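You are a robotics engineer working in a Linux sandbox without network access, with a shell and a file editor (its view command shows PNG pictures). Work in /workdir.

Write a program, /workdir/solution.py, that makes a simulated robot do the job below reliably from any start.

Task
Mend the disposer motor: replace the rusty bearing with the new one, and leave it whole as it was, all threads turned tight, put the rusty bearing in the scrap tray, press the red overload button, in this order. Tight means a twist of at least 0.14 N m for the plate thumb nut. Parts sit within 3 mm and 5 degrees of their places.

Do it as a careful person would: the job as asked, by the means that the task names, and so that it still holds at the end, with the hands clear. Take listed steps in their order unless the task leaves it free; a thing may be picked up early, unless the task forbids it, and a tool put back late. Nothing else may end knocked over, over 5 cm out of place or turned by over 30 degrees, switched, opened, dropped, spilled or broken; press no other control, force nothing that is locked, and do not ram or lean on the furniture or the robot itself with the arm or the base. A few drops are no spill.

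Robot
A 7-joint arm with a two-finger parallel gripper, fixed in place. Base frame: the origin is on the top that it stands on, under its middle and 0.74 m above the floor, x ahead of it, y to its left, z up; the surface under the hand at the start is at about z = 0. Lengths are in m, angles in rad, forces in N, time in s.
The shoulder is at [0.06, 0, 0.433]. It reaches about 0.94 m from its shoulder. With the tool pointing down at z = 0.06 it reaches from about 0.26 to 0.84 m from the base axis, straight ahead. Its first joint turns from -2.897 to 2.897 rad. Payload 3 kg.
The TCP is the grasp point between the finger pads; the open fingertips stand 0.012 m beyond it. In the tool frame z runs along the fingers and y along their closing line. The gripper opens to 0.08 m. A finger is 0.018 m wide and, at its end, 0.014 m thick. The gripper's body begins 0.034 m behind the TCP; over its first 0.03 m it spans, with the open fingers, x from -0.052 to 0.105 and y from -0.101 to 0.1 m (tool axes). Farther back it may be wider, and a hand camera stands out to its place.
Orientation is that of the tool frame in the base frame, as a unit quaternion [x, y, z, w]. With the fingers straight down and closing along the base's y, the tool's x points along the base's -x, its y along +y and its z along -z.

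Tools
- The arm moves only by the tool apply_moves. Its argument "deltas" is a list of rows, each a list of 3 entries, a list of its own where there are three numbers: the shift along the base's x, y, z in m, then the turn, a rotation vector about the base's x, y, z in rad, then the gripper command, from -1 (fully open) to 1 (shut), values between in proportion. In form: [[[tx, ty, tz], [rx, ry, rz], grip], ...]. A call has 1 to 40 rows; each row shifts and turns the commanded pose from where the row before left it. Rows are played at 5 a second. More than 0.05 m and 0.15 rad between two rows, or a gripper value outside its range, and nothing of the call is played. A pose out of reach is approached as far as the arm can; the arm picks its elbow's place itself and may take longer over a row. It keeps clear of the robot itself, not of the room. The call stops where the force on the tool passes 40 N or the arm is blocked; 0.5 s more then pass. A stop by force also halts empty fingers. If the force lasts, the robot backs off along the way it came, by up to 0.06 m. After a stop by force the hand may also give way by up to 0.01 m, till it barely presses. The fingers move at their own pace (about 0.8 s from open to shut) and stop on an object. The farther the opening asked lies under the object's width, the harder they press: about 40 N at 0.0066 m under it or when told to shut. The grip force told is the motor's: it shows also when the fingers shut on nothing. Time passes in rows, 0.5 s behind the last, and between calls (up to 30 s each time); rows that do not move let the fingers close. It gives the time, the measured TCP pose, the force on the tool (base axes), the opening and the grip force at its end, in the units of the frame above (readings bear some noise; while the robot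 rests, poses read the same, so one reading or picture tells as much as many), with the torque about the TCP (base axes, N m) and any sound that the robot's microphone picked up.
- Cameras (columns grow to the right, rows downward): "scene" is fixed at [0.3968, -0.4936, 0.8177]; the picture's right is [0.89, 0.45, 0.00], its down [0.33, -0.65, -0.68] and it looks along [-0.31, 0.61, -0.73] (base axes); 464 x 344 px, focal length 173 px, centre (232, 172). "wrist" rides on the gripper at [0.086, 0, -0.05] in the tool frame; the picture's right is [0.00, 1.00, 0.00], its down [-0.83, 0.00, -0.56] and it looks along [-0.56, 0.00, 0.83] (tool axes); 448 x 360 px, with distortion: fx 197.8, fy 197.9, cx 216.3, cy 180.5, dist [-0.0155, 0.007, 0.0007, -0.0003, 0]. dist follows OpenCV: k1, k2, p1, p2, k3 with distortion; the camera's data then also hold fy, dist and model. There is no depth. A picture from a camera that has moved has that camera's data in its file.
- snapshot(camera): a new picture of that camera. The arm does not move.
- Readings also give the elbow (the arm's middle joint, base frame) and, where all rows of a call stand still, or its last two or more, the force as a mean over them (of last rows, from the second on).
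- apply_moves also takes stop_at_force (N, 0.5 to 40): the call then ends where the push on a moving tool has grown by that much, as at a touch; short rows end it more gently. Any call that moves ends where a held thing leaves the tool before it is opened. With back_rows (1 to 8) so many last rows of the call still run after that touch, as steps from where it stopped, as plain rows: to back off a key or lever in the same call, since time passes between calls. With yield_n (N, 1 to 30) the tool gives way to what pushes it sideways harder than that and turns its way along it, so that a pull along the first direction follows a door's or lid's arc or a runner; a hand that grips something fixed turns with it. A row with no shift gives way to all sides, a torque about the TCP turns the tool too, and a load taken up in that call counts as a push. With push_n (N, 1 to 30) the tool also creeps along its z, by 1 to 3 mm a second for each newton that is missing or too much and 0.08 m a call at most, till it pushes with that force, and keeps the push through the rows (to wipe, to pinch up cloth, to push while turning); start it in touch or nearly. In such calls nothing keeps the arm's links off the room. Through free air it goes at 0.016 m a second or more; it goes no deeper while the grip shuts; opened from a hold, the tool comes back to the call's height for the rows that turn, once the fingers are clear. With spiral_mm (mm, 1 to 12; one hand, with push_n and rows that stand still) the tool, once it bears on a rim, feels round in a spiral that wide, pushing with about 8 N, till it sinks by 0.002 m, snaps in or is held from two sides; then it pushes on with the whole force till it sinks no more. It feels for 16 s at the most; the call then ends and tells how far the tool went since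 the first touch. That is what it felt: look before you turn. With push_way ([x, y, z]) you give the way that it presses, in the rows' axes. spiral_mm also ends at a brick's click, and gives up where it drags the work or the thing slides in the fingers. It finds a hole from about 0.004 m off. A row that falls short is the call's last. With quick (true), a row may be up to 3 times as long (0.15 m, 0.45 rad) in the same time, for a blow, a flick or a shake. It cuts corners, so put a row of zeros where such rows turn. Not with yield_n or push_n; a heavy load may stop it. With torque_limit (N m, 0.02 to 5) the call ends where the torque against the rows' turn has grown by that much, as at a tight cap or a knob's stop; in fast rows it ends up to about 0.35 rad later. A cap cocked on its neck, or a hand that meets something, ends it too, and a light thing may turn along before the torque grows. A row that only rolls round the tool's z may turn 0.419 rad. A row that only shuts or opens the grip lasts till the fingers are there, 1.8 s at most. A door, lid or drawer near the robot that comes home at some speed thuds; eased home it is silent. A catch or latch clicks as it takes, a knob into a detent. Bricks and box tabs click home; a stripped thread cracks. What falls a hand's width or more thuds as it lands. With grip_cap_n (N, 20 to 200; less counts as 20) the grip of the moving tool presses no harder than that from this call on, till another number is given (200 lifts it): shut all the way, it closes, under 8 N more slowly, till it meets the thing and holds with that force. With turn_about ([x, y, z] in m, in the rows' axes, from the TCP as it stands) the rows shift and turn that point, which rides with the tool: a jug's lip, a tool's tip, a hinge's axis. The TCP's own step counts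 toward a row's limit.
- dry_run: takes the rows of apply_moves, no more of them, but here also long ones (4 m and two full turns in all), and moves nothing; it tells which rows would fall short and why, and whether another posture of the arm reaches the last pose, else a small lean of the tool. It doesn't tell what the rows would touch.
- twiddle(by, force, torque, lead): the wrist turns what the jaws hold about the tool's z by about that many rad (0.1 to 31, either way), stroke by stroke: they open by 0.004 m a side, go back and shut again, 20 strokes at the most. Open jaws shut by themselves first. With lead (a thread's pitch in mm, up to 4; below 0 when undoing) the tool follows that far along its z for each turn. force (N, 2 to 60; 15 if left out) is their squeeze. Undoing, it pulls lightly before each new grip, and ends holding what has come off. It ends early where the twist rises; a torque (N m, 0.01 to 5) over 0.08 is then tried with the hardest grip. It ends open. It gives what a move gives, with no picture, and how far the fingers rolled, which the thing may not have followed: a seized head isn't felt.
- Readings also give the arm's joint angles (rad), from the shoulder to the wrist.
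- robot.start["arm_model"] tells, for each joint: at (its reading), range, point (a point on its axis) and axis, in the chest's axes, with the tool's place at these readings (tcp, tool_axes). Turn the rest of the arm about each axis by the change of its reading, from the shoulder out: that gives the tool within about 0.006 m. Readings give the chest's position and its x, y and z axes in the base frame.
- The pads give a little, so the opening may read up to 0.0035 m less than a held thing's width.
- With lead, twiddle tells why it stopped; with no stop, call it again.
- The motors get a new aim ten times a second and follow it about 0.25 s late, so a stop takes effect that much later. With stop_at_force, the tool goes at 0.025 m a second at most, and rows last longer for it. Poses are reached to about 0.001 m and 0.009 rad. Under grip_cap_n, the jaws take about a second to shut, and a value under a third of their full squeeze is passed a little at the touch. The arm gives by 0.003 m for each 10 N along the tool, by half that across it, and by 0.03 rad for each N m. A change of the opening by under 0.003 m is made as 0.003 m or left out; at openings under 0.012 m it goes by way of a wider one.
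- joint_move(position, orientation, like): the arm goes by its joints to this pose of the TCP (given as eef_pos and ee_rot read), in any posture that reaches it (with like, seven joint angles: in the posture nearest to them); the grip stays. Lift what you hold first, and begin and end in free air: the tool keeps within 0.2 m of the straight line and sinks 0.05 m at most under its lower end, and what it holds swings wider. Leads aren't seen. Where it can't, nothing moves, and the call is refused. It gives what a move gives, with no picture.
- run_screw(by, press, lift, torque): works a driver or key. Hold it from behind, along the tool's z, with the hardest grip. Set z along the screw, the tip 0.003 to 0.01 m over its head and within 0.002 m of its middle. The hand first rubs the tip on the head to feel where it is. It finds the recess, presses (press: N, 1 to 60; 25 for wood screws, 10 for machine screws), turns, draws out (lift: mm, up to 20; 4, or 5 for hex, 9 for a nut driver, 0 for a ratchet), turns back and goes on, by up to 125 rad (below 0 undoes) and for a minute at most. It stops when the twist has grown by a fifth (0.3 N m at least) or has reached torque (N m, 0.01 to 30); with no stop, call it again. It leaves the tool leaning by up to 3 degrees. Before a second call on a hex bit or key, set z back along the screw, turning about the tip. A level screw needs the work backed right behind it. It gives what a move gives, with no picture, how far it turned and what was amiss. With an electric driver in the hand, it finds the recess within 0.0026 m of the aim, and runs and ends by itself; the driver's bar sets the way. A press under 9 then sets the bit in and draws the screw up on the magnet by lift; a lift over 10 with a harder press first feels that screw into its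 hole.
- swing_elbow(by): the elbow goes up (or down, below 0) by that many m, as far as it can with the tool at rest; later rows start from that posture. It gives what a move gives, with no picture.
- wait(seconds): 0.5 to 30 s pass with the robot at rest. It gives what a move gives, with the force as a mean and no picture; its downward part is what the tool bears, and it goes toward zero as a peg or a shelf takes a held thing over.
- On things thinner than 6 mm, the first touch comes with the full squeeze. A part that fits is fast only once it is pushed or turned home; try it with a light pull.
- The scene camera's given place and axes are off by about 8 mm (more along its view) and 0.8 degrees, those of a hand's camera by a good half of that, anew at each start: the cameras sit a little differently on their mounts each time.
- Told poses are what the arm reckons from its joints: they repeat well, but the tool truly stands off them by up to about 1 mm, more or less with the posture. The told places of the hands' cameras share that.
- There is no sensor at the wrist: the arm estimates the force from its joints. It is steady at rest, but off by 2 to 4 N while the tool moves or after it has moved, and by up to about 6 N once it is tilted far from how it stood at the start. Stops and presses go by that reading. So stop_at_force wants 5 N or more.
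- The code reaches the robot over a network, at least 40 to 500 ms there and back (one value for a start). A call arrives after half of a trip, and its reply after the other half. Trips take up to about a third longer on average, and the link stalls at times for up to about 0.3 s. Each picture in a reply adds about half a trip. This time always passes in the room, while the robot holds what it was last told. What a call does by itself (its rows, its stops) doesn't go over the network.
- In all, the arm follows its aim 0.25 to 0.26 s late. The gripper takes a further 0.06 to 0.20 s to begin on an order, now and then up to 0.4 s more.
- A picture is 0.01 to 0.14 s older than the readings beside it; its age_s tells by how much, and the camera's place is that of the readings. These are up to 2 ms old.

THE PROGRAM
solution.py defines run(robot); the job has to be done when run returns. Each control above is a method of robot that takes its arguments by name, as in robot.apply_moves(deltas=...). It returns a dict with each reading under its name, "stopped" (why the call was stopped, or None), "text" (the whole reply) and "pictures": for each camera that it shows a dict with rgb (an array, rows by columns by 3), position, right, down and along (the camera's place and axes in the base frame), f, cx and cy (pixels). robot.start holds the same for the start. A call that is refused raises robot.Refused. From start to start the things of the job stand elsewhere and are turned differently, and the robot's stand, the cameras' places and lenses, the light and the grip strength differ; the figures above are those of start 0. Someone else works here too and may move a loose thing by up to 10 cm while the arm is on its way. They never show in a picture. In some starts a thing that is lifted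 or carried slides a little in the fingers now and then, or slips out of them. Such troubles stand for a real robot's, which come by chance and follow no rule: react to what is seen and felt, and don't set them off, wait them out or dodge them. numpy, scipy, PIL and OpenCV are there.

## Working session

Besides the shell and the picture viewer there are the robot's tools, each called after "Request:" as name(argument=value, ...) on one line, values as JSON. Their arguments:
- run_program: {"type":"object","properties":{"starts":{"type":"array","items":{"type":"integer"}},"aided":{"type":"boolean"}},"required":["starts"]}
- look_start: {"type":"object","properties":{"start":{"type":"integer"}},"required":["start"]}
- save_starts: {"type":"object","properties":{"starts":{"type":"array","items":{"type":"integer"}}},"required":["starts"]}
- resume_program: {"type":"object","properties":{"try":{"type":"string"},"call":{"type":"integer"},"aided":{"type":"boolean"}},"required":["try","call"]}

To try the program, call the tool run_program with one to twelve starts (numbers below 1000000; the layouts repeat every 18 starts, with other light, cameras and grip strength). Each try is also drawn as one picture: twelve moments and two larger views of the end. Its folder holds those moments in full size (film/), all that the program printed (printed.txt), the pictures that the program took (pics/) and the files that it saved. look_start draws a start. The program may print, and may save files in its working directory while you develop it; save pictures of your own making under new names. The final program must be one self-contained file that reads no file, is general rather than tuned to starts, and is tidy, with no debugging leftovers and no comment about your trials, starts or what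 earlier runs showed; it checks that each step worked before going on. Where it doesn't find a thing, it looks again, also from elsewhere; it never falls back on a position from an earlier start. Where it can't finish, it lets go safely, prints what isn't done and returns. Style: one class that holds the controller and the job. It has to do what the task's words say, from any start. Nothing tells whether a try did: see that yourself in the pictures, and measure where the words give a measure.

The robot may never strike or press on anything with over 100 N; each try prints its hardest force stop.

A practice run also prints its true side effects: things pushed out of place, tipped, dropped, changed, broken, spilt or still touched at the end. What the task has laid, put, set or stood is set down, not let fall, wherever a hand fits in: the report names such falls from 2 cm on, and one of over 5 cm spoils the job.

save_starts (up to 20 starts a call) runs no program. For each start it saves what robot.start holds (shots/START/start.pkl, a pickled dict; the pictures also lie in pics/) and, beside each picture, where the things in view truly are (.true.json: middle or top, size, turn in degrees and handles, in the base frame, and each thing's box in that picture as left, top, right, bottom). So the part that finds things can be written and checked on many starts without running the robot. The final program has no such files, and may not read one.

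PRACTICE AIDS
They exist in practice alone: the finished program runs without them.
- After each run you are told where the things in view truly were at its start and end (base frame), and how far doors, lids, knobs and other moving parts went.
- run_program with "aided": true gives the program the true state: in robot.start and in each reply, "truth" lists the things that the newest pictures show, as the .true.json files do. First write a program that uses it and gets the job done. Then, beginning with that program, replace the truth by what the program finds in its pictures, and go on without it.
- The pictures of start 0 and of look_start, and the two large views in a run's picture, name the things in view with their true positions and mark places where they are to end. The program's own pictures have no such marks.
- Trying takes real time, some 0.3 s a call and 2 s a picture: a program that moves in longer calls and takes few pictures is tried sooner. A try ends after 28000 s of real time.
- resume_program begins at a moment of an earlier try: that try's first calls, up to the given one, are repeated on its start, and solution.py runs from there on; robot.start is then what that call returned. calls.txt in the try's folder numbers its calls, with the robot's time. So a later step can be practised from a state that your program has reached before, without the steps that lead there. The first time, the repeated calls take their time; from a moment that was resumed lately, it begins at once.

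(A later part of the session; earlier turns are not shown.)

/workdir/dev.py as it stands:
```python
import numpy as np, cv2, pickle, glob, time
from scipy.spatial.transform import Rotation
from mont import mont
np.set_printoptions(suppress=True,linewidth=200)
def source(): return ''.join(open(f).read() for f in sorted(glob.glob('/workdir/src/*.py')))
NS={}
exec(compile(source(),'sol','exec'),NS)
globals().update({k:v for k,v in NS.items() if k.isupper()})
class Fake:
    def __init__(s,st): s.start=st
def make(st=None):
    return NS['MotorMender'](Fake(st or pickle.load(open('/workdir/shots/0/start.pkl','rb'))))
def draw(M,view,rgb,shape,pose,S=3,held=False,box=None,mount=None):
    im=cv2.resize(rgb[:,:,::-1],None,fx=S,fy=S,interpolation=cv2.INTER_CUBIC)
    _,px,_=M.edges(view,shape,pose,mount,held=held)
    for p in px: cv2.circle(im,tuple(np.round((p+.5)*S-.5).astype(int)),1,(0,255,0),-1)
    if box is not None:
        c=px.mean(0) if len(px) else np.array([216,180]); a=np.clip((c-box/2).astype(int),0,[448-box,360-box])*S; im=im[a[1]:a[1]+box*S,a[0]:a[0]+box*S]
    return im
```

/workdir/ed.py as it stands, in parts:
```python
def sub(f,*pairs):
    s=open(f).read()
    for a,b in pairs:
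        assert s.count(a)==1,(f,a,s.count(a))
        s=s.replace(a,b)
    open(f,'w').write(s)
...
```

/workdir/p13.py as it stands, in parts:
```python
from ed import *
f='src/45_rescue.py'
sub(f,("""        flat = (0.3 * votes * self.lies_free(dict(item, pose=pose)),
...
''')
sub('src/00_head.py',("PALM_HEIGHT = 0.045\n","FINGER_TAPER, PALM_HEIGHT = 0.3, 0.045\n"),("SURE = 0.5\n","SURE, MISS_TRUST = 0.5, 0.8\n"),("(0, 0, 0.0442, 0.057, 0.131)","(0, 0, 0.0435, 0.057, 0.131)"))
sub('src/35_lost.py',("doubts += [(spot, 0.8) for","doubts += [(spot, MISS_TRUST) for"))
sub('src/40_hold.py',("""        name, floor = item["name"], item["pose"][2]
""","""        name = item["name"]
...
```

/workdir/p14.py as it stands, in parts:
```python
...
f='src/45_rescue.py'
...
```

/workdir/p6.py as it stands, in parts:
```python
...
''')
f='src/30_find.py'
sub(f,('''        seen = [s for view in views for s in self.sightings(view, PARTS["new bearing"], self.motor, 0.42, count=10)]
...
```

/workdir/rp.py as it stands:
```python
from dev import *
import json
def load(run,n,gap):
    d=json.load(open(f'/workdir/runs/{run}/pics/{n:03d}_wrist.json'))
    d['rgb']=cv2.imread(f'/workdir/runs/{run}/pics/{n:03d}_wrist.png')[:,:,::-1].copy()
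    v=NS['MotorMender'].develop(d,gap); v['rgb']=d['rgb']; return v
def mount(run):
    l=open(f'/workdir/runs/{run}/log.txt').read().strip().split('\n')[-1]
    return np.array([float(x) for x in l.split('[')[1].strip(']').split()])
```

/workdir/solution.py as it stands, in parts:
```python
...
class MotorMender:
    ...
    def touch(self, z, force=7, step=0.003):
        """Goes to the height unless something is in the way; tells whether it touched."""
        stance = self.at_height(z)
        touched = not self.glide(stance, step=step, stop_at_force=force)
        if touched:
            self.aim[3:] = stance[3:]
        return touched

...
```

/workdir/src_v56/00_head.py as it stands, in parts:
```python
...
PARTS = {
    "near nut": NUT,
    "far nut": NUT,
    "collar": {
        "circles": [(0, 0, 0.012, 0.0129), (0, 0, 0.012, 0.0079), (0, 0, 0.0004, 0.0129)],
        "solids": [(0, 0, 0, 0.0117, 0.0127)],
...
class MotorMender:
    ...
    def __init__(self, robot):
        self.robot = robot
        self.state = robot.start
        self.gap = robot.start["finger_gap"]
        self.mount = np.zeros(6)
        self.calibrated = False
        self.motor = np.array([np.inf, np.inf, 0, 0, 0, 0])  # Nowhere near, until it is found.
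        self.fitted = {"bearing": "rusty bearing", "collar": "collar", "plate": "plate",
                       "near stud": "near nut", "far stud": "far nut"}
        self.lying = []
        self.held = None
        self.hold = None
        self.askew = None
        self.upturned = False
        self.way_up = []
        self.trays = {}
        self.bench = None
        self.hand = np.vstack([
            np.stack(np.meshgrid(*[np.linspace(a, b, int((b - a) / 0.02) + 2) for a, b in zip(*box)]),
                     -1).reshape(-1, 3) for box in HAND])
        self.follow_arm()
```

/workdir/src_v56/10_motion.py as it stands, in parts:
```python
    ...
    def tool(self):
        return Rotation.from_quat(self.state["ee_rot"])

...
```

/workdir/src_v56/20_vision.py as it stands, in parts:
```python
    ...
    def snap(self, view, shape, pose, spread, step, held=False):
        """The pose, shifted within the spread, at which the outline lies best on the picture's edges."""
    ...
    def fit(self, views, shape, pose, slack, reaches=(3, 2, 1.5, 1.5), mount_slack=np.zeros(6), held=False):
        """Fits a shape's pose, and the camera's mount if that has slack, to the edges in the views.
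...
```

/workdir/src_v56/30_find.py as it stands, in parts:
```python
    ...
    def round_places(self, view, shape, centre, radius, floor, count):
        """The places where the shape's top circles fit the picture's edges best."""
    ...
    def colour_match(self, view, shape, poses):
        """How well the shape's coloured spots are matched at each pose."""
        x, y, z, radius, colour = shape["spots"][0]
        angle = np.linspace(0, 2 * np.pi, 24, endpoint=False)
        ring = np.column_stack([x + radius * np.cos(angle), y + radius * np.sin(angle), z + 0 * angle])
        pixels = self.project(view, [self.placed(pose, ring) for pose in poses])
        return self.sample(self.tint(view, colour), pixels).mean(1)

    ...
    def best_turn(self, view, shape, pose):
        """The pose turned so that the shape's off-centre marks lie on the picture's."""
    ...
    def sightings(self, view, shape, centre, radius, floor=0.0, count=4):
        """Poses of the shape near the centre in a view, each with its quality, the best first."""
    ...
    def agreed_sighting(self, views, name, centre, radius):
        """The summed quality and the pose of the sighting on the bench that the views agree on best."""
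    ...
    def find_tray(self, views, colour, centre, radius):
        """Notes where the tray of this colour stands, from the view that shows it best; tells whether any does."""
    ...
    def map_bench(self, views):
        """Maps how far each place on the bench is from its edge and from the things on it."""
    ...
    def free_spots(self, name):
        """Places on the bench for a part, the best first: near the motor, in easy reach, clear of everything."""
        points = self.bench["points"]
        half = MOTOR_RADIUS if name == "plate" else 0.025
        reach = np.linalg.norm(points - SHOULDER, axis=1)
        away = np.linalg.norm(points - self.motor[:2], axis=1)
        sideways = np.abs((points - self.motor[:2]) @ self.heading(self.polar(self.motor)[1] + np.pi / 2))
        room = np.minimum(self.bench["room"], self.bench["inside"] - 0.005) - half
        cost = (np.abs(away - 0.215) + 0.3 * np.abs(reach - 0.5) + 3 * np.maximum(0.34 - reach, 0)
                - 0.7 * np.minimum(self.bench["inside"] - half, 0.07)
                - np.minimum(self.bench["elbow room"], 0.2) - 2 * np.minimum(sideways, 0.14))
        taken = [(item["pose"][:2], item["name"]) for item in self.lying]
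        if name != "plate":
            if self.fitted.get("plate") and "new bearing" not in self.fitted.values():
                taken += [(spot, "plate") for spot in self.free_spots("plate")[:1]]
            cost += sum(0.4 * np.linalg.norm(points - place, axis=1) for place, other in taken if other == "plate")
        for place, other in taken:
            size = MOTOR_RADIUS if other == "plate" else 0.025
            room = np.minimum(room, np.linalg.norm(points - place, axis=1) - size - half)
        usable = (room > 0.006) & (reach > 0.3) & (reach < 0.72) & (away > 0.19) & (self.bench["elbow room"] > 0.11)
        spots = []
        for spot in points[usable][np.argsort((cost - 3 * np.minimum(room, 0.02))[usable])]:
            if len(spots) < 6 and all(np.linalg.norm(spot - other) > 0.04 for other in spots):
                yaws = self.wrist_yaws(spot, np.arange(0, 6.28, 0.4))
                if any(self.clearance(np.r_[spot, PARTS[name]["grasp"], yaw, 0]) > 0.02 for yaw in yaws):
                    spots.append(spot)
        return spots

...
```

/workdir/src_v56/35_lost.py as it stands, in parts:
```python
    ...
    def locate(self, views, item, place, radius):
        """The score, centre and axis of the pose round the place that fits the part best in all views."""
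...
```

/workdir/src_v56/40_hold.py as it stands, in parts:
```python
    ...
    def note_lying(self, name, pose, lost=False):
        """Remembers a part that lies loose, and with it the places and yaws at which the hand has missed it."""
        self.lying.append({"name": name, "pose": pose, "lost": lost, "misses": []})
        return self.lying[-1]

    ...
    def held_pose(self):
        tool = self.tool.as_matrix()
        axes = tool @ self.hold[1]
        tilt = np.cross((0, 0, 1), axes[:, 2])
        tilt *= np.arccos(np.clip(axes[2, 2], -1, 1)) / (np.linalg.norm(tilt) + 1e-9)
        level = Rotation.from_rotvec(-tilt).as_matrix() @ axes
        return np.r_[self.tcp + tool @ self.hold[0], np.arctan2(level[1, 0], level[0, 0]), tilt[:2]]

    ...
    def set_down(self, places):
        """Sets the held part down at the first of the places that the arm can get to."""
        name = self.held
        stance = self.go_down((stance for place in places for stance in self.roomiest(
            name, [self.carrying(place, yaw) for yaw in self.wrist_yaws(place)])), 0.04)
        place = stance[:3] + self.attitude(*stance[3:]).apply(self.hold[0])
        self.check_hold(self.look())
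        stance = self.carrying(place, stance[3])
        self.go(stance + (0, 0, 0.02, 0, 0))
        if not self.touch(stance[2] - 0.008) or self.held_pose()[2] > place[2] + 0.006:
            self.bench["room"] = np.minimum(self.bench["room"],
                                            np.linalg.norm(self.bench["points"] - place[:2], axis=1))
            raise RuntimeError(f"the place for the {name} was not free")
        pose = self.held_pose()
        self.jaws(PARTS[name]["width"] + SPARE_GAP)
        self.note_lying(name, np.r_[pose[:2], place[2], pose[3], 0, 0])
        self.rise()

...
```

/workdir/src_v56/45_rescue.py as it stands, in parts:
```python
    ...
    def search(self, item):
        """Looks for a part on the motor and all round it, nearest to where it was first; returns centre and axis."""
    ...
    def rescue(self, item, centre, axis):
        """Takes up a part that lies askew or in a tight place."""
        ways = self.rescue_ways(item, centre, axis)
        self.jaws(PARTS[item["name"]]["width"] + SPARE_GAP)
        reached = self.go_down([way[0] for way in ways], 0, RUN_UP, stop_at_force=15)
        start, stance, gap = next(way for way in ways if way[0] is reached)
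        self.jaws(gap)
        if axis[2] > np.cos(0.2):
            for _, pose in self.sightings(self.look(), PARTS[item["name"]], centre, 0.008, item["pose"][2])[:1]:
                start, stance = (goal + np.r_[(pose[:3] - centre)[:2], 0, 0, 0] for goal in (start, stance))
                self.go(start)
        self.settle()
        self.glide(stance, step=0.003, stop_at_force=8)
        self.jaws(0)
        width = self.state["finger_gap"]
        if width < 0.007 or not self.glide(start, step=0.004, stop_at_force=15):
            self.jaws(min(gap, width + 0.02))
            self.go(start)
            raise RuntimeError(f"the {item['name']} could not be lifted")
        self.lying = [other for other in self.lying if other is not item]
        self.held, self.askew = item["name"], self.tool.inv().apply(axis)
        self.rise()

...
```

View /tmp/b.png

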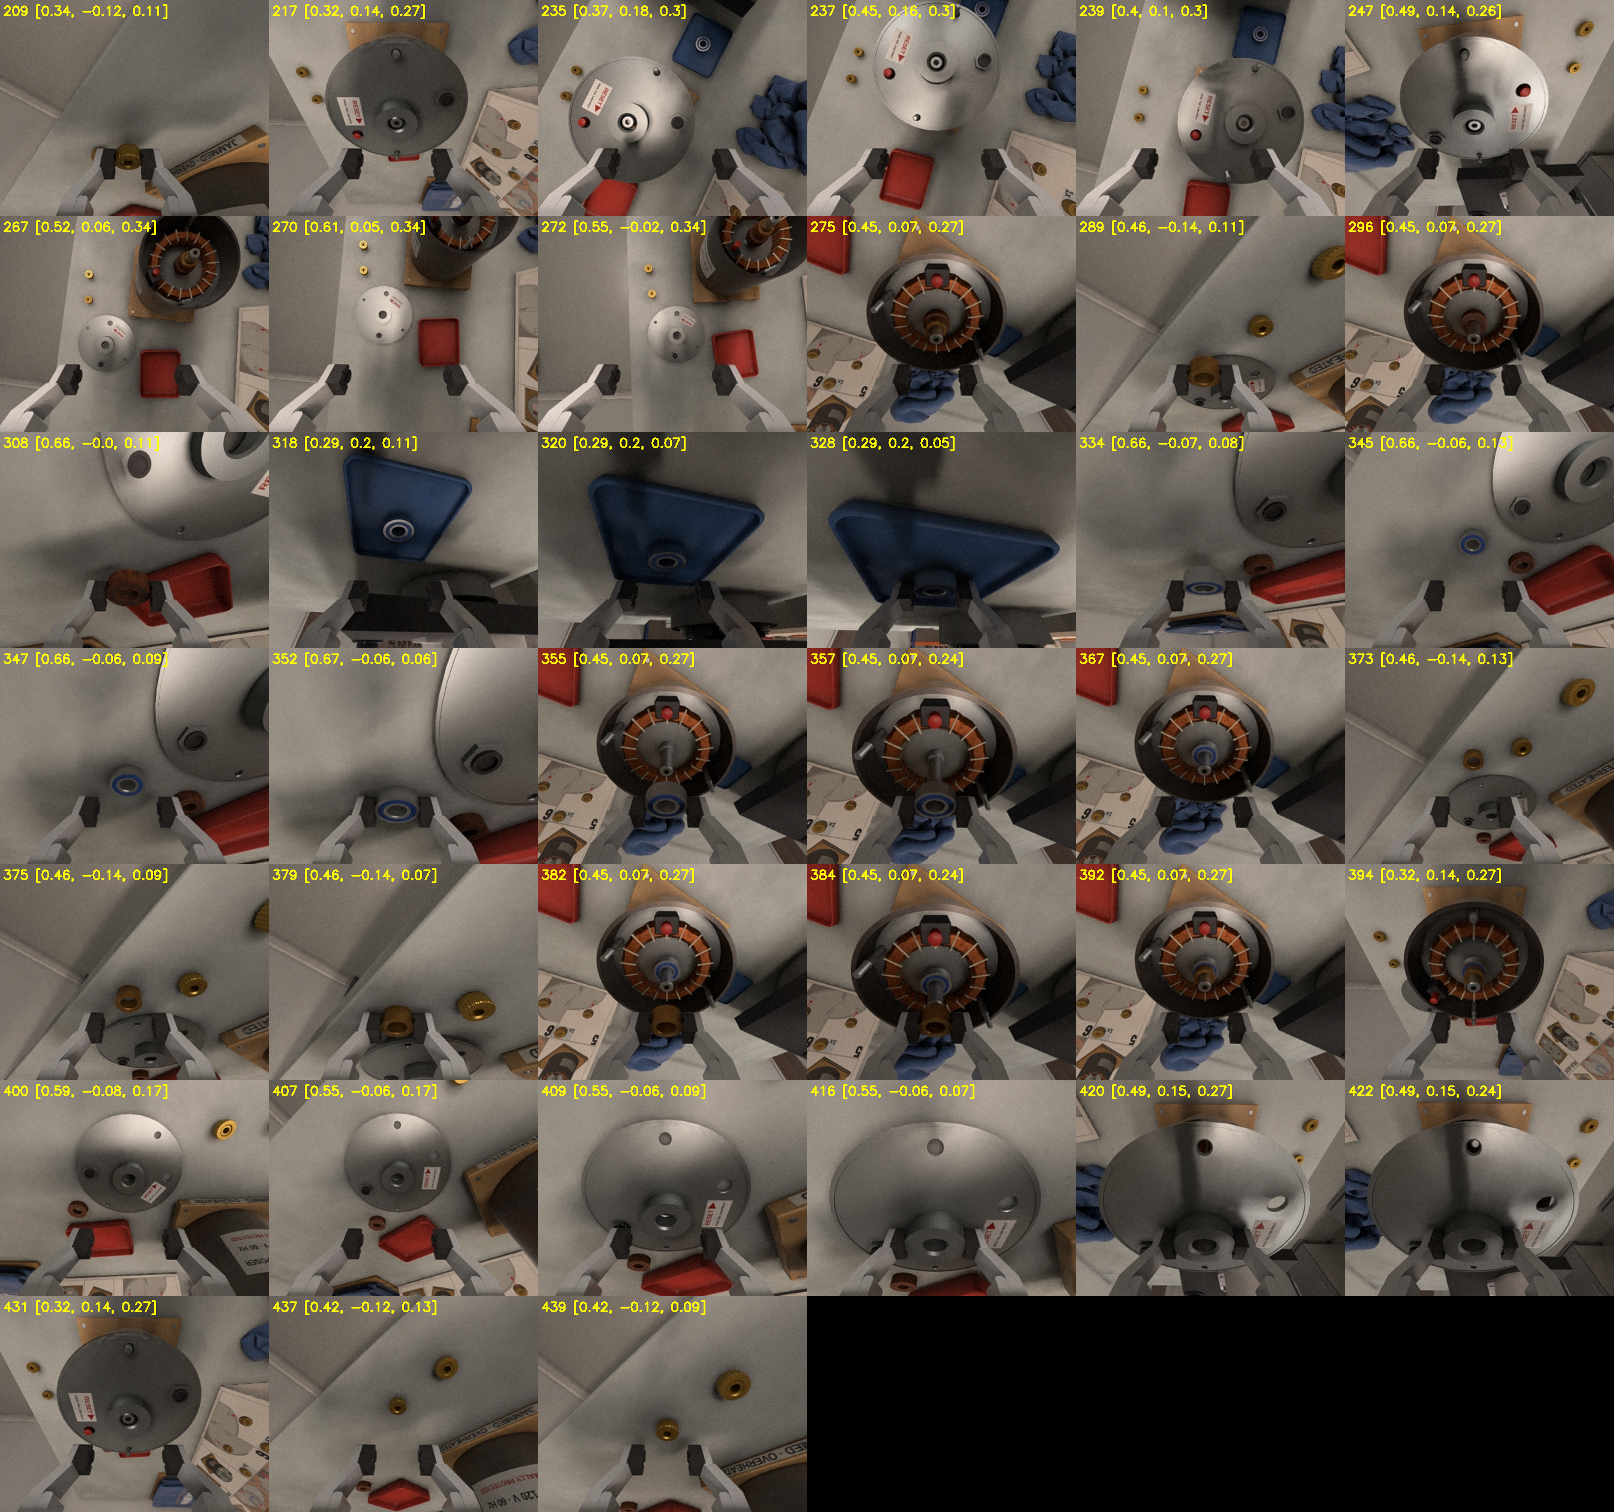

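```bash
cd /workdir && cat > t84.py <<'EOF'
from rp import *
M=make(); M.calibrated=False; M.motor=np.array([0.3995,0.1505,0,-0.1036,0,0]); M.fitted={}
run='059_start154'
for n,gap in ((246,.026),(266,.035),(290,.035),(301,.049),(307,.08),(309,.08),(311,.08),(337,.08),(620,.049),(614,.08)):
    v=load(run,n,gap)
    s=M.sightings(v,PARTS["plate"],np.array([0.6,0.03]),0.06)
    best=[]
    for x in np.arange(.575,.62,.005):
        p,_,sh=M.fit([v],PARTS["plate"],np.array([x,0.03,0,1.0,0,0]),[.004,.004,.001,.1,0,0]); best.append((round(sh,2),np.round(p[:4],3).tolist()))
    print(n,[(round(q,2),np.round(p[:4],3).tolist()) for q,p in s[:1]],max(best))
EOF
python3 t84.py; python3 - <<'EOF'
import json,numpy as np
for n in (226,246,266,290):
    j=json.load(open(f'/workdir/runs/059_start154/pics/{n}_wrist.json'))
    A=np.column_stack([j['right'],j['down'],j['along']])
    B=np.column_stack([[0,1,0],[-0.83,0,-0.56],[-0.56,0,0.83]])
    T=A@np.linalg.inv(B); print(n,np.round(np.array(j['position'])-T@[0.086,0,-0.05],3),np.round(T[:,2],2),np.round(T[:,0],2))
EOF
```

```text
246 [] (0.84, [0.582, 0.036, 0.0, 0.994])
266 [] (0.48, [0.585, 0.032, 0.0, 1.031])
290 [] (0.5, [0.613, 0.029, -0.001, 1.015])
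301 [(0.71, [0.613, 0.029, -0.001, 1.014])] (0.7, [0.613, 0.029, -0.001, 1.014])
307 [] (0.71, [0.611, 0.029, -0.001, 1.005])
309 [] (0.65, [0.611, 0.029, -0.001, 1.007])
311 [] (0.65, [0.611, 0.028, -0.001, 1.014])
337 [] (0.69, [0.611, 0.029, -0.001, 1.007])
620 [(0.7, [0.613, 0.029, -0.001, 1.024])] (0.7, [0.613, 0.029, -0.001, 1.024])
614 [] (0.65, [0.611, 0.03, -0.001, 1.02])
226 [0.582 0.039 0.059] [ 0.  0. -1.] [-0.54 -0.84 -0.01]
246 [ 0.414 -0.065  0.057] [-0.  0. -1.] [-0.76 -0.64 -0.  ]
266 [ 0.623 -0.08   0.057] [ 0.01  0.   -1.  ] [-0.62 -0.78 -0.01]
290 [0.676 0.101 0.059] [ 0.2   0.33 -0.92] [-0.49 -0.78 -0.38]
```

```bash
cd /workdir && python3 - <<'EOF'
from ed import *
sub('src/00_head.py',('        self.lying = []\n','        self.lying = []\n        self.rescued = []\n'))
sub('src/30_find.py',('''        taken = [(item["pose"][:2], item["name"]) for item in self.lying]
''','''        cost += sum(0.2 * (np.linalg.norm(points - place, axis=1) < 0.06)
                    for other, place in self.rescued if other == name)
        taken = [(item["pose"][:2], item["name"]) for item in self.lying]
'''),
('''"""Places on the bench for a part, the best first: near the motor, in easy reach, clear of everything."""''',
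'''"""Places on the bench for a part, the best first: near the motor, in easy reach, clear of everything.

        A place where the part has lain askew ranks lower, since something may have been moved there.
        """'''))
sub('src/45_rescue.py',('''        self.held, self.askew = item["name"], self.tool.inv().apply(axis)
''','''        self.rescued.append((item["name"], centre[:2]))
        self.held, self.askew = item["name"], self.tool.inv().apply(axis)
'''))
EOF
cat > t85.py <<'EOF'
from rp import *
import glob
run='059_start154'
N=sorted(int(f.split('/')[-1].split('_')[0]) for f in glob.glob(f'runs/{run}/pics/*_wrist.json')); print(N[:12])
for n in N[:8]: print(n,json.load(open(f'runs/{run}/pics/{n:03d}_wrist.json'))['position'])
M=make(); M.calibrated=False; M.motor=np.array([0.3995,0.1505,0,-0.1036,0,0]); M.fitted={}
views=[load(run,n,.08) for n in N[:8] if json.load(open(f'runs/{run}/pics/{n:03d}_wrist.json'))['position'][2]>0.4 and n>0]
M.find_tray(views,"red",M.motor,.5); M.note_lying("new bearing",np.array([.204,.156,.004,0,0,0])); M.map_bench(views); M.lying=[]
for n,p in (("collar",(0.414,-0.065)),("plate",(0.582,0.038)),("near nut",(0.478,-0.05)),("far nut",(0.535,-0.081)),("rusty bearing",(0.622,-0.083))): M.note_lying(n,np.r_[p,0,0,0,0])
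for k in range(4):
    s=M.free_spots("new bearing"); print(np.round(s,3).tolist(), "gap to the real plate %.3f"%(np.linalg.norm(s[0]-(0.612,0.03))-0.081-0.0175)); M.rescued.append(("new bearing",s[0]))
EOF
python3 t85.py
```

```text
[0, 3, 6, 9, 11, 14, 16, 19, 21, 25, 114, 122]
0 [0.3779, -0.1433, 0.4849]
3 [0.361, 0.1343, 0.4588]
6 [0.5263, 0.2065, 0.4594]
9 [0.2933, 0.1041, 0.459]
11 [0.3331, 0.2629, 0.3008]
14 [0.3313, 0.1013, 0.2812]
16 [0.369, 0.0695, 0.2654]
19 [0.4402, 0.1285, 0.2809]
[[0.68, 0.102], [0.472, -0.122], [0.704, 0.054], [0.68, -0.042], [0.704, 0.006], [0.432, -0.122]] gap to the real plate 0.001
[[0.472, -0.122], [0.704, 0.046], [0.68, -0.042], [0.704, 0.006], [0.432, -0.122], [0.576, -0.122]] gap to the real plate 0.108
[[0.704, 0.046], [0.68, -0.042], [0.704, 0.006], [0.576, -0.122], [0.376, -0.122], [0.72, -0.034]] gap to the real plate -0.006
[[0.68, -0.042], [0.712, -0.018], [0.576, -0.122], [0.376, -0.122], [0.696, -0.082], [0.728, -0.058]] gap to the real plate -0.000
```

```bash
cd /workdir && sed -n '1,75p' src/30_find.py; sed -n '/def colour_match/,/^    def [a-z]/p' src/*.py; cat > t86.py <<'EOF'
from rp import *
M=make(); M.calibrated=True; M.motor=np.array([0.3995,0.1505,0,-0.1036,0,0]); M.fitted={}
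run='059_start154'; sh=PARTS["plate"]
for cal in (False,True):
  M.calibrated=cal
  for n in (307,309,311,337,339,341):
    v=load(run,n,.08)
    rough=0.003 if cal else 0.012
    out=[]
    for place in M.round_places(v,sh,np.array([0.583,0.035]),0.25,0.0,10):
        if np.linalg.norm(place-(0.612,0.03))<0.02:
            pose=M.best_turn(v,sh,np.r_[place,0,0,0,0]); pose=M.snap(v,sh,pose,(rough,)*3,rough/3)
            pose,_,share=M.fit([v],sh,pose,[.004,.004,rough,.05,0,0])
            out.append((np.round(pose[:4],3).tolist(),round(share,2),round(float(M.colour_match(v,sh,[pose])[0]),2)))
    print(cal,n,out)
views=[load(run,n,.08) for n in (307,309,311)]
it=M.note_lying("plate",np.array([0.583,0.035,0,1,0,0]),lost=True)
print(M.agreed_sighting(views,"plate",np.array([0.583,0.035]),0.25)); print(M.locate(views,it,np.array([0.583,0.035]),0.17))
EOF
python3 t86.py
```

```text
    # ------------------------------------------------------------------ finding things

    def plan_view(self, view, centre, half, z, cell):
        """The pixels of a level square grid round the centre, and the grid's points."""
        ticks = np.arange(-int(half / cell), int(half / cell) + 1) * cell
        x, y = np.meshgrid(centre[0] + ticks, centre[1] + ticks)
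        points = np.stack([x, y, np.full_like(x, z)], -1)
        return self.project(view, points).astype(np.float32), points

    def round_places(self, view, shape, centre, radius, floor, count):
        """The places where the shape's top circles fit the picture's edges best."""
        circles = [c for c in shape["circles"] if c[:2] == (0, 0)]
        z = circles[0][2]
        radii = [c[3] for c in circles if abs(c[2] - z) < 0.0015]
        origin = self.camera(view)[0]
        cell = max(radius / 170, 0.8 * (origin[2] - floor - z) / view["focal"][0], max(radii) / 40)
        pixels, points = self.plan_view(view, centre, radius + max(radii), floor + z, cell)
        lab = cv2.GaussianBlur(self.sample(view["lab"], pixels), (0, 0), 0.8)
        gy, gx = np.gradient(lab, axis=(0, 1))
        norm = self.in_sight(view, pixels) / ((gx * gx + gy * gy).sum(-1) + 1.5 ** 2)
        ticks = np.arange(-int(max(radii) / cell) - 3, int(max(radii) / cell) + 4)
        x, y = np.meshgrid(ticks, ticks)
        ring = sum(np.exp(-0.5 * (np.hypot(x, y) - r / cell) ** 2) for r in radii)
        angle = 2 * np.arctan2(y, x)
        score = sum(cv2.filter2D((field * norm).astype(np.float32), -1, ring * wave / ring.sum(),
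                                 borderType=cv2.BORDER_CONSTANT)
                    for field, wave in (((gx * gx - gy * gy).sum(-1), np.cos(angle)),
                                        (2 * (gx * gy).sum(-1), np.sin(angle))))
        if not shape.get("keyed"):
            spot = shape["spots"][0]
            band = np.exp(-0.5 * (np.hypot(x, y) - spot[3] / cell) ** 2)
            tint = self.sample(self.tint(view, spot[4]), pixels)
            score *= 0.5 + cv2.filter2D(tint, -1, band / band.sum())
        score[np.linalg.norm(points[..., :2] - centre[:2], axis=-1) > radius] = 0
        peaks = np.argwhere((score == cv2.dilate(score, np.ones((9, 9)))) & (score > 0.04))
        peaks = sorted(peaks, key=lambda p: -score[tuple(p)])[:count]
        return [points[tuple(p)][:2] for p in peaks]

    def colour_match(self, view, shape, poses):
        """How well the shape's coloured spots are matched at each pose."""
        x, y, z, radius, colour = shape["spots"][0]
        angle = np.linspace(0, 2 * np.pi, 24, endpoint=False)
        ring = np.column_stack([x + radius * np.cos(angle), y + radius * np.sin(angle), z + 0 * angle])
        pixels = self.project(view, [self.placed(pose, ring) for pose in poses])
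        return self.sample(self.tint(view, colour), pixels).mean(1)

    def evenness(self, view, shape, pose):
        """How much of the colour on a round part's top depends on nothing but the distance from its axis."""
        *_, z, radius = shape["circles"][0]
        angle = np.linspace(0, 2 * np.pi, 24, endpoint=False)
        radii = np.linspace(0.1, 1.0, 12)[:, None] * radius
        points = np.stack([radii * np.cos(angle), radii * np.sin(angle), z + 0 * radii * angle], -1)
        lab = self.sample(view["lab"], self.project(view, self.placed(pose, points)))
        return float(lab.mean(1).var(0).sum() / (lab.reshape(-1, 3).var(0).sum() + 1.0))

    def behind_motor(self, view, points):
        """Which of the points on the bench the motor hides from the camera."""
        origin = self.camera(view)[0]
        hidden = False
        for z in np.linspace(0, MOTOR_HEIGHT, 10):
            ray = points[..., :2] + (origin[:2] - points[..., :2]) * z / origin[2]
            hidden = hidden | (np.linalg.norm(ray - self.motor[:2], axis=-1) < MOTOR_RADIUS + 0.01)
        return hidden & (points[..., 2] < 0.1) & (origin[2] > MOTOR_HEIGHT)

    def best_turn(self, view, shape, pose):
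        """The pose turned so that the shape's off-centre marks lie on the picture's."""
        points, tangents = self.outline(dict(shape, circles=[c for c in shape["circles"] if c[:2] != (0, 0)]))
        poses = [np.r_[pose[:3], yaw, 0, 0] for yaw in np.arange(-np.pi, np.pi, 0.035)]
        pixels = self.project(view, [self.placed(p, points) for p in poses])
        along = self.project(view, [self.placed(p, points + 1e-4 * tangents) for p in poses]) - pixels
        normals = along[..., ::-1] * (1, -1) / (np.linalg.norm(along, axis=-1, keepdims=True) + 1e-12)
        edge = (np.tanh(self.contrast(view, pixels, normals, 1.5) / 3) * self.in_sight(view, pixels)).mean(1)
        return poses[int(np.argmax(edge + 0.3 * self.colour_match(view, shape, poses)))]

    def sightings(self, view, shape, centre, radius, floor=0.0, count=4):
    def colour_match(self, view, shape, poses):
        """How well the shape's coloured spots are matched at each pose."""
        x, y, z, radius, colour = shape["spots"][0]
        angle = np.linspace(0, 2 * np.pi, 24, endpoint=False)
        ring = np.column_stack([x + radius * np.cos(angle), y + radius * np.sin(angle), z + 0 * angle])
        pixels = self.project(view, [self.placed(pose, ring) for pose in poses])
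        return self.sample(self.tint(view, colour), pixels).mean(1)

    def evenness(self, view, shape, pose):
False 307 [([0.611, 0.029, -0.001, 1.003], 0.7, 0.01)]
False 309 [([0.611, 0.029, -0.001, 1.004], 0.64, 0.0)]
False 311 [([0.611, 0.028, -0.001, 1.016], 0.65, 0.0)]
False 337 [([0.611, 0.029, -0.001, 1.007], 0.7, 0.0)]
False 339 [([0.611, 0.029, -0.001, 1.01], 0.66, 0.0)]
False 341 [([0.611, 0.029, -0.001, 1.016], 0.65, 0.0)]
True 307 [([0.611, 0.029, -0.001, 1.003], 0.7, 0.01)]
True 309 [([0.611, 0.029, -0.001, 1.004], 0.64, 0.0)]
True 311 [([0.611, 0.028, -0.001, 1.016], 0.65, 0.0)]
True 337 [([0.611, 0.029, -0.001, 1.007], 0.7, 0.0)]
True 339 [([0.611, 0.029, -0.001, 1.01], 0.65, 0.0)]
True 341 [([0.611, 0.029, -0.001, 1.017], 0.65, 0.0)]
(0, array([0., 0., 0., 0., 0., 0.]))
(np.float64(0.6943570437507205), array([0.61065805, 0.02830394, 0.00874682]), array([ 0.00228591, -0.01016865,  0.99994568]))
```

```bash
cd /workdir && cat > t87.py <<'EOF'
from rp import *
import glob
from multiprocessing import Pool
def one(run):
    run=run.split('/')[-1]; out=[]
    M=make(); M.calibrated=False; sh=PARTS["plate"]
    for f in sorted(glob.glob(f'runs/{run}/pics/*_wrist.json')):
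        j=json.load(open(f)); n=int(f.split('/')[-1].split('_')[0])
        if 0.155<j['position'][2]<0.18 and n>200:
            A=np.column_stack([j['right'],j['down'],j['along']]); B=np.column_stack([[0,1,0],[-0.83,0,-0.56],[-0.56,0,0.83]])
            T=A@np.linalg.inv(B); tcp=np.array(j['position'])-T@[0.086,0,-0.05]
            v=load(run,n,.059)
            for place in M.round_places(v,sh,tcp,0.025,0.0,1):
                pose=M.best_turn(v,sh,np.r_[place,0,0,0,0]); pose=M.snap(v,sh,pose,(.006,)*3,.002)
                pose,_,share=M.fit([v],sh,pose,[.004,.004,.006,.05,0,0])
                out.append((n,round(float(share),2),round(float(M.colour_match(v,sh,[pose])[0]),2)))
    return run,out
if __name__=='__main__':
    runs=sorted(glob.glob('runs/05[569]_start*'))
    with Pool(8) as p:
        for r in p.map(one,runs): print(*r)
EOF
OMP_NUM_THREADS=1 timeout 250 python3 t87.py
```

```text
055_start124 [(379, 0.67, 0.98)]
055_start125 [(343, 0.73, 0.99)]
055_start126 [(293, 0.15, 0.0), (376, 0.75, 0.98)]
055_start127 [(323, 0.16, 0.0), (436, 0.77, 0.98)]
055_start128 [(388, 0.81, 0.99)]
055_start129 [(381, 0.79, 1.0)]
055_start130 [(375, 0.72, 0.98)]
055_start131 [(299, 0.14, 0.0), (402, 0.72, 0.96)]
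055_start132 [(329, 0.15, 0.0), (354, 0.25, 1.0), (427, 0.71, 1.0)]
055_start133 [(377, 0.7, 0.96)]
055_start134 [(294, 0.13, 0.0), (376, 0.65, 0.97)]
055_start135 [(366, 0.77, 1.0)]
056_start136 []
056_start137 [(392, 0.72, 0.96)]
056_start138 [(295, 0.12, 0.0), (380, 0.69, 0.97)]
056_start139 [(495, 0.77, 0.98)]
056_start140 [(312, 0.16, 0.0), (400, 0.68, 0.98)]
056_start141 [(356, 0.72, 0.95)]
056_start142 [(350, 0.68, 0.96)]
056_start143 [(338, 0.65, 0.94)]
056_start144 [(287, 0.15, 0.0), (375, 0.69, 0.96)]
056_start145 [(292, 0.13, 0.0), (371, 0.76, 0.99)]
056_start146 [(449, 0.76, 0.98)]
056_start147 [(400, 0.75, 0.99)]
059_start148 [(380, 0.71, 0.94)]
059_start149 [(373, 0.69, 0.96)]
059_start150 [(376, 0.64, 0.96)]
059_start151 [(386, 0.75, 0.95), (414, 0.77, 0.91), (421, 0.76, 0.92)]
059_start152 [(298, 0.15, 0.0), (384, 0.73, 0.98)]
059_start153 [(418, 0.38, 0.77)]
059_start154 []
059_start155 [(452, 0.72, 0.96)]
059_start156 [(295, 0.16, 0.0), (397, 0.67, 0.96)]
059_start157 [(400, 0.79, 0.99), (407, 0.77, 0.98)]
059_start158 [(299, 0.15, 0.0), (335, 0.11, 0.0), (416, 0.69, 0.93), (424, 0.69, 0.95), (452, 0.69, 0.99), (459, 0.7, 0.95)]
059_start159 [(365, 0.68, 0.99)]
```

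```bash
cd /workdir && cat > t88.py <<'EOF'
import glob,re,numpy as np,collections
D=collections.defaultdict(list)
for f in sorted(glob.glob('runs/0[3-5]*_start*/log.txt')):
    L=open(f,errors='ignore').read().split('\n'); name=None; scrap=False
    for i,l in enumerate(L):
        m=re.search(r'> take_off (.*)|> put_on|> scrap',l)
        if m: name=l.strip()[2:20]
        if '> set_down' in l:
            hold=lean=None
            for k in L[i+1:i+400]:
                m=re.search(r'< go_down \[(.*)\]',k)
                if m: lean=float(m.group(1).split()[4])
                m=re.search(r'check_hold (\w+) \[(.*?)\]',k)
                if m: hold=np.array(m.group(2).split(),float)/1000
                m=re.search(r"stop_at_force': 7\} p=\[(.*?)\]",k)
                if m and hold is not None:
                    z=float(m.group(1).split()[2]); u=z-hold[2]*np.cos(lean)+hold[0]*np.sin(lean)
                    D[(name,abs(lean)>.05)].append((round(u*1000,1),f.split('/')[1])); break
                if '!!' in k: break
for k,v in sorted(D.items(),key=str):
    a=np.array([x for x,_ in v]); print(k,len(a),np.percentile(a,[0,5,50,95,100]).round(1),sorted(v)[-3:])
EOF
python3 t88.py
```

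```text
('put_on bearing new', True) 18 [-0.6 -0.3  0.2  1.1  2.2] [(np.float64(0.7), '033_start57'), (np.float64(0.9), '038_start80'), (np.float64(2.2), '035_start78')]
('put_on collar coll', False) 1 [-1.2 -1.2 -1.2 -1.2 -1.2] [(np.float64(-1.2), '035_start83')]
('put_on far stud fa', False) 2 [0.2 0.2 0.4 0.5 0.5] [(np.float64(0.2), '038_start76'), (np.float64(0.5), '038_start80')]
('put_on far stud fa', True) 1 [0.9 0.9 0.9 0.9 0.9] [(np.float64(0.9), '035_start78')]
('put_on near stud n', False) 2 [-0.4 -0.3  0.2  0.8  0.9] [(np.float64(-0.4), '038_start79'), (np.float64(0.9), '038_start76')]
('scrap', False) 28 [3.2 3.4 3.9 4.6 4.8] [(np.float64(4.5), '033_start54'), (np.float64(4.7), '033_start57'), (np.float64(4.8), '033_start60')]
('take_off bearing', False) 28 [-0.9 -0.3  0.   1.3  4.1] [(np.float64(0.3), '038_start84'), (np.float64(1.9), '038_start88'), (np.float64(4.1), '038_start72')]
('take_off collar', False) 14 [-0.5 -0.4  0.   0.2  0.2] [(np.float64(0.2), '033_start64'), (np.float64(0.2), '033_start65'), (np.float64(0.2), '042_start103')]
('take_off far stud', False) 26 [-0.8 -0.4  0.4  1.1  1.4] [(np.float64(0.8), '033_start60'), (np.float64(1.2), '035_start71'), (np.float64(1.4), '033_start57')]
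('take_off near stud', False) 104 [-0.8 -0.5  0.1  1.2 18.8] [(np.float64(1.6), '036_start58'), (np.float64(1.7), '037_start58'), (np.float64(18.8), '039_start87')]
('take_off plate', False) 36 [-0.5 -0.4  0.   0.7  0.8] [(np.float64(0.7), '035_start71'), (np.float64(0.8), '033_start58'), (np.float64(0.8), '038_start85')]
(None, False) 17 [-0.7 -0.5 -0.1  0.2  0.4] [(np.float64(0.2), '046_start95'), (np.float64(0.2), '046_start95'), (np.float64(0.4), '046_start95')]
(None, True) 52 [-0.4 -0.2  0.4  0.9  1.1] [(np.float64(0.9), '046_start95'), (np.float64(1.0), '046_start93'), (np.float64(1.1), '034_start58')]
```

```bash
cd /workdir && f=runs/038_start72/log.txt; n=$(grep -an "> take_off bearing" $f | head -1 | cut -d: -f1); sed -n "$n,+60p" $f | grep -av " dry " | cut -c1-420 | sed -n '14,42p'; cat runs/038_start72/printed.txt
```

```text
  < go_down [0.5705 -0.0745 0.0142 0.7000 -0.0000]
  #330 snap ('disposer motor', [0.482, 0.181, 0.083], -43.0) ('new bearing', [0.244, 0.137, 0.01], -11.0) ('bronze collar', [0.716, 0.122, 0.006], 169.0, 180) ('otor end plate', [0.627, -0.021, 0.01], -130.0) ('late thumb nut', [0.522, -0.028, 0.006], -159.0) ('late thumb nut', [0.451, -0.026, 0.006], 116.0) ('rusty bearing', [0.57, -0.074, 0.046], -80.0) ('jam scrap', None, 19.0) ('scrap tray', [0.708, 0.22, 0.011],
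  fit (view330) d= [0.6, 0.0, 0.1, 0.0, 0.6, -1.7] 0.70
  < check_hold True [-0.5 -0.1 14.1] [ 0.001 -0.005]
  #331 apply t=611 n=2  p=[0.5697 -0.0741 0.0345] f=[0.0,-0.4,0.4] tz=0.09 gap=0.0342 j=[-0.3,0.8,0.1,2.2,-0.3,0.2,-0.6]
  #332 apply t=613 n=11 {'stop_at_force': 7} p=[0.5697 -0.0738 0.0182] f=[0.4,-0.4,0.2] tz=0.12 gap=0.0342 j=[-0.3,0.8,0.1,2.2,-0.3,0.2,-0.6] stopped in row 9: the force on the tool changed by as much as was asked; the commanded pose now lies on the row's line, as far along as the tool got
  #333 apply t=614 n=3  p=[0.5696 -0.0738 0.0181] f=[0.3,-0.4,0.1] tz=0.13 gap=0.049 j=[-0.3,0.8,0.1,2.2,-0.3,0.2,-0.6]
  #334 apply t=617 n=9  p=[0.5698 -0.0749 0.2146] f=[0.6,-0.5,-1.8] tz=-0.01 gap=0.049 j=[-0.4,0.3,0.2,2.3,-0.1,0.5,-0.7]
R step off bearing None
> put_on bearing new bearing
 > take_up {name:new bearing,pose:[0.2439 0.1366 0.0040 0.0000 0.0000 0.0000],lost:False,misses:()}
  #335 apply t=618 n=3  p=[0.5699 -0.0747 0.2146] f=[0.5,-0.6,-1.6] tz=-0.01 gap=0.049 j=[-0.4,0.3,0.2,2.3,-0.1,0.5,-0.7]
  #337 apply t=622 n=11  p=[0.3122 0.1873 0.2147] f=[1.9,-0.8,-0.7] tz=-0.16 gap=0.049 j=[0.1,-0.1,0.6,2.8,0.1,0.7,-0.1]
  #339 apply t=624 n=6  p=[0.2432 0.1360 0.0845] f=[0.8,0.4,0.4] tz=0.06 gap=0.049 j=[0.3,0.4,0.1,2.9,-0.8,0.1,0.5]
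  < go_down [0.2440 0.1366 0.0197 0.7000 0.2500]
  #340 snap ('disposer motor', [0.482, 0.181, 0.083], -43.0) ('new bearing', [0.244, 0.137, 0.01], -11.0) ('otor end plate', [0.627, -0.021, 0.01], -130.0) ('jam scrap', None, 19.0) ('e bearing tray', [0.244, 0.137, 0.006], -11.0)
  sightings view340 ((0.8705,[0.2442 0.1372 0.0040 0.0000 0.0000 0.0000]))
  > close_on {name:new bearing,pose:[0.2442 0.1372 0.0040 0.0000 0.0000 0.0000],lost:False,misses:()} view340 0.7 0.25
   fit (view340) d= [0.0, 0.0, -0.0, 0.0, 0.0, 0.0] 0.87
   #341 apply t=625 n=3  p=[0.2441 0.1366 0.0446] f=[0.6,0.8,0.5] tz=0.11 gap=0.049 j=[0.6,0.6,-0.1,2.8,-0.9,-0.0,0.7]
   #342 snap ('disposer motor', [0.482, 0.181, 0.083], -43.0) ('new bearing', [0.244, 0.137, 0.01], -11.0) ('otor end plate', [0.627, -0.021, 0.01], -130.0) ('jam scrap', None, 19.0) ('e bearing tray', [0.244, 0.137, 0.006], -11.0)
   fit (view340,view342) d= [-0.1, -0.1, 0.4, 0.0, 0.0, 0.0] 0.84
   #343 apply t=626 n=2  p=[0.2438 0.1362 0.0401] f=[1.2,1.1,0.5] tz=0.05 gap=0.049 j=[0.6,0.6,-0.2,2.8,-0.9,-0.0,0.7]
   #344 apply t=628 n=8 {'stop_at_force': 8} p=[0.2437 0.1367 0.0193] f=[0.7,1.4,-0.3] tz=0.16 gap=0.049 j=[0.7,0.7,-0.2,2.8,-0.9,-0.1,0.7]
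   #345 apply t=629 n=2  p=[0.2436 0.1368 0.0202] f=[0.9,1.8,-1.3] tz=0.03 gap=0.049 j=[0.7,0.7,-0.2,2.8,-0.9,-0.1,0.7]
   #346 apply t=630 n=2  p=[0.2441 0.1373 0.0201] f=[0.1,1.2,-1.8] tz=0.03 gap=0.049 j=[0.7,0.7,-0.2,2.8,-0.9,-0.1,0.7]
   #347 apply t=632 n=4  p=[0.2447 0.1370 0.0200] f=[0.2,1.4,-1.5] tz=-0.01 gap=0.0336 j=[0.7,0.7,-0.2,2.8,-0.9,-0.1,0.7]
   #348 snap ('disposer motor', [0.482, 0.181, 0.083], -43.0) ('new bearing', [0.245, 0.137, 0.01], -11.0) ('otor end plate', [0.627, -0.021, 0.01], -130.0) ('jam scrap', None, 19.0) ('e bearing tray', [0.244, 0.137, 0.006], -11.0)
   fit (view348) d= [0.3, -0.5, -0.0, 0.0, -0.2, 0.4] 0.83
all well
```

```bash
cd /workdir && python3 - <<'EOF'
from ed import *
sub('src/00_head.py',('        self.rescued = []\n','        self.bad_spots = {name: [] for name in PARTS}\n'))
sub('src/30_find.py',('''        cost += sum(0.2 * (np.linalg.norm(points - place, axis=1) < 0.06)
                    for other, place in self.rescued if other == name)
''','''        cost += sum(0.2 * (np.linalg.norm(points - place, axis=1) < 0.06) for place in self.bad_spots[name])
'''),
("A place where the part has lain askew ranks lower, since something may have been moved there.",
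 "A place where the part did not lie well ranks lower, since something may have been moved there."))
sub('src/45_rescue.py',('self.rescued.append((item["name"], centre[:2]))','self.bad_spots[item["name"]].append(centre[:2])'))
sub('src/40_hold.py',('''        if not self.touch(stance[2] - 0.008) or self.held_pose()[2] > place[2] + 0.006:
''','''        leeway = 0.006 if name == "plate" or len(self.bad_spots[name]) > 2 else 0.003
        if not self.touch(stance[2] - 0.008) or self.held_pose()[2] > place[2] + leeway:
            self.bad_spots[name].append(place[:2])
'''),
('''"""Sets the held part down at the first of the places that the arm can get to."""''',
 '''"""Sets the held part down at the first of the places that the arm can get to, unless it lands too high."""'''))
EOF
sed -i 's/M.rescued.append(("new bearing",s\[0\]))/M.bad_spots["new bearing"].append(s[0])/' t85.py; python3 t85.py | tail -4; ./build.sh final; awk 'length>120' solution.py | wc -l; diff solution_v56.py solution.py; cp solution.py solution_v57.py; rm -rf src_v57; cp -r src src_v57
```

```text
[[0.68, 0.102], [0.472, -0.122], [0.704, 0.054], [0.68, -0.042], [0.704, 0.006], [0.432, -0.122]] gap to the real plate 0.001
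[[0.472, -0.122], [0.704, 0.046], [0.68, -0.042], [0.704, 0.006], [0.432, -0.122], [0.576, -0.122]] gap to the real plate 0.108
[[0.704, 0.046], [0.68, -0.042], [0.704, 0.006], [0.576, -0.122], [0.376, -0.122], [0.72, -0.034]] gap to the real plate -0.006
[[0.68, -0.042], [0.712, -0.018], [0.576, -0.122], [0.376, -0.122], [0.696, -0.082], [0.728, -0.058]] gap to the real plate -0.000
1841 solution.py
0
123a124
>         self.bad_spots = {name: [] for name in PARTS}
970c971,974
<         """Places on the bench for a part, the best first: near the motor, in easy reach, clear of everything."""
---
>         """Places on the bench for a part, the best first: near the motor, in easy reach, clear of everything.
> 
>         A place where the part did not lie well ranks lower, since something may have been moved there.
>         """
979a984
>         cost += sum(0.2 * (np.linalg.norm(points - place, axis=1) < 0.06) for place in self.bad_spots[name])
1347c1352
<         """Sets the held part down at the first of the places that the arm can get to."""
---
>         """Sets the held part down at the first of the places that the arm can get to, unless it lands too high."""
1355c1360,1362
<         if not self.touch(stance[2] - 0.008) or self.held_pose()[2] > place[2] + 0.006:
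---
>         leeway = 0.006 if name == "plate" or len(self.bad_spots[name]) > 2 else 0.003
>         if not self.touch(stance[2] - 0.008) or self.held_pose()[2] > place[2] + leeway:
>             self.bad_spots[name].append(place[:2])
1493a1501
>         self.bad_spots[item["name"]].append(centre[:2])
```

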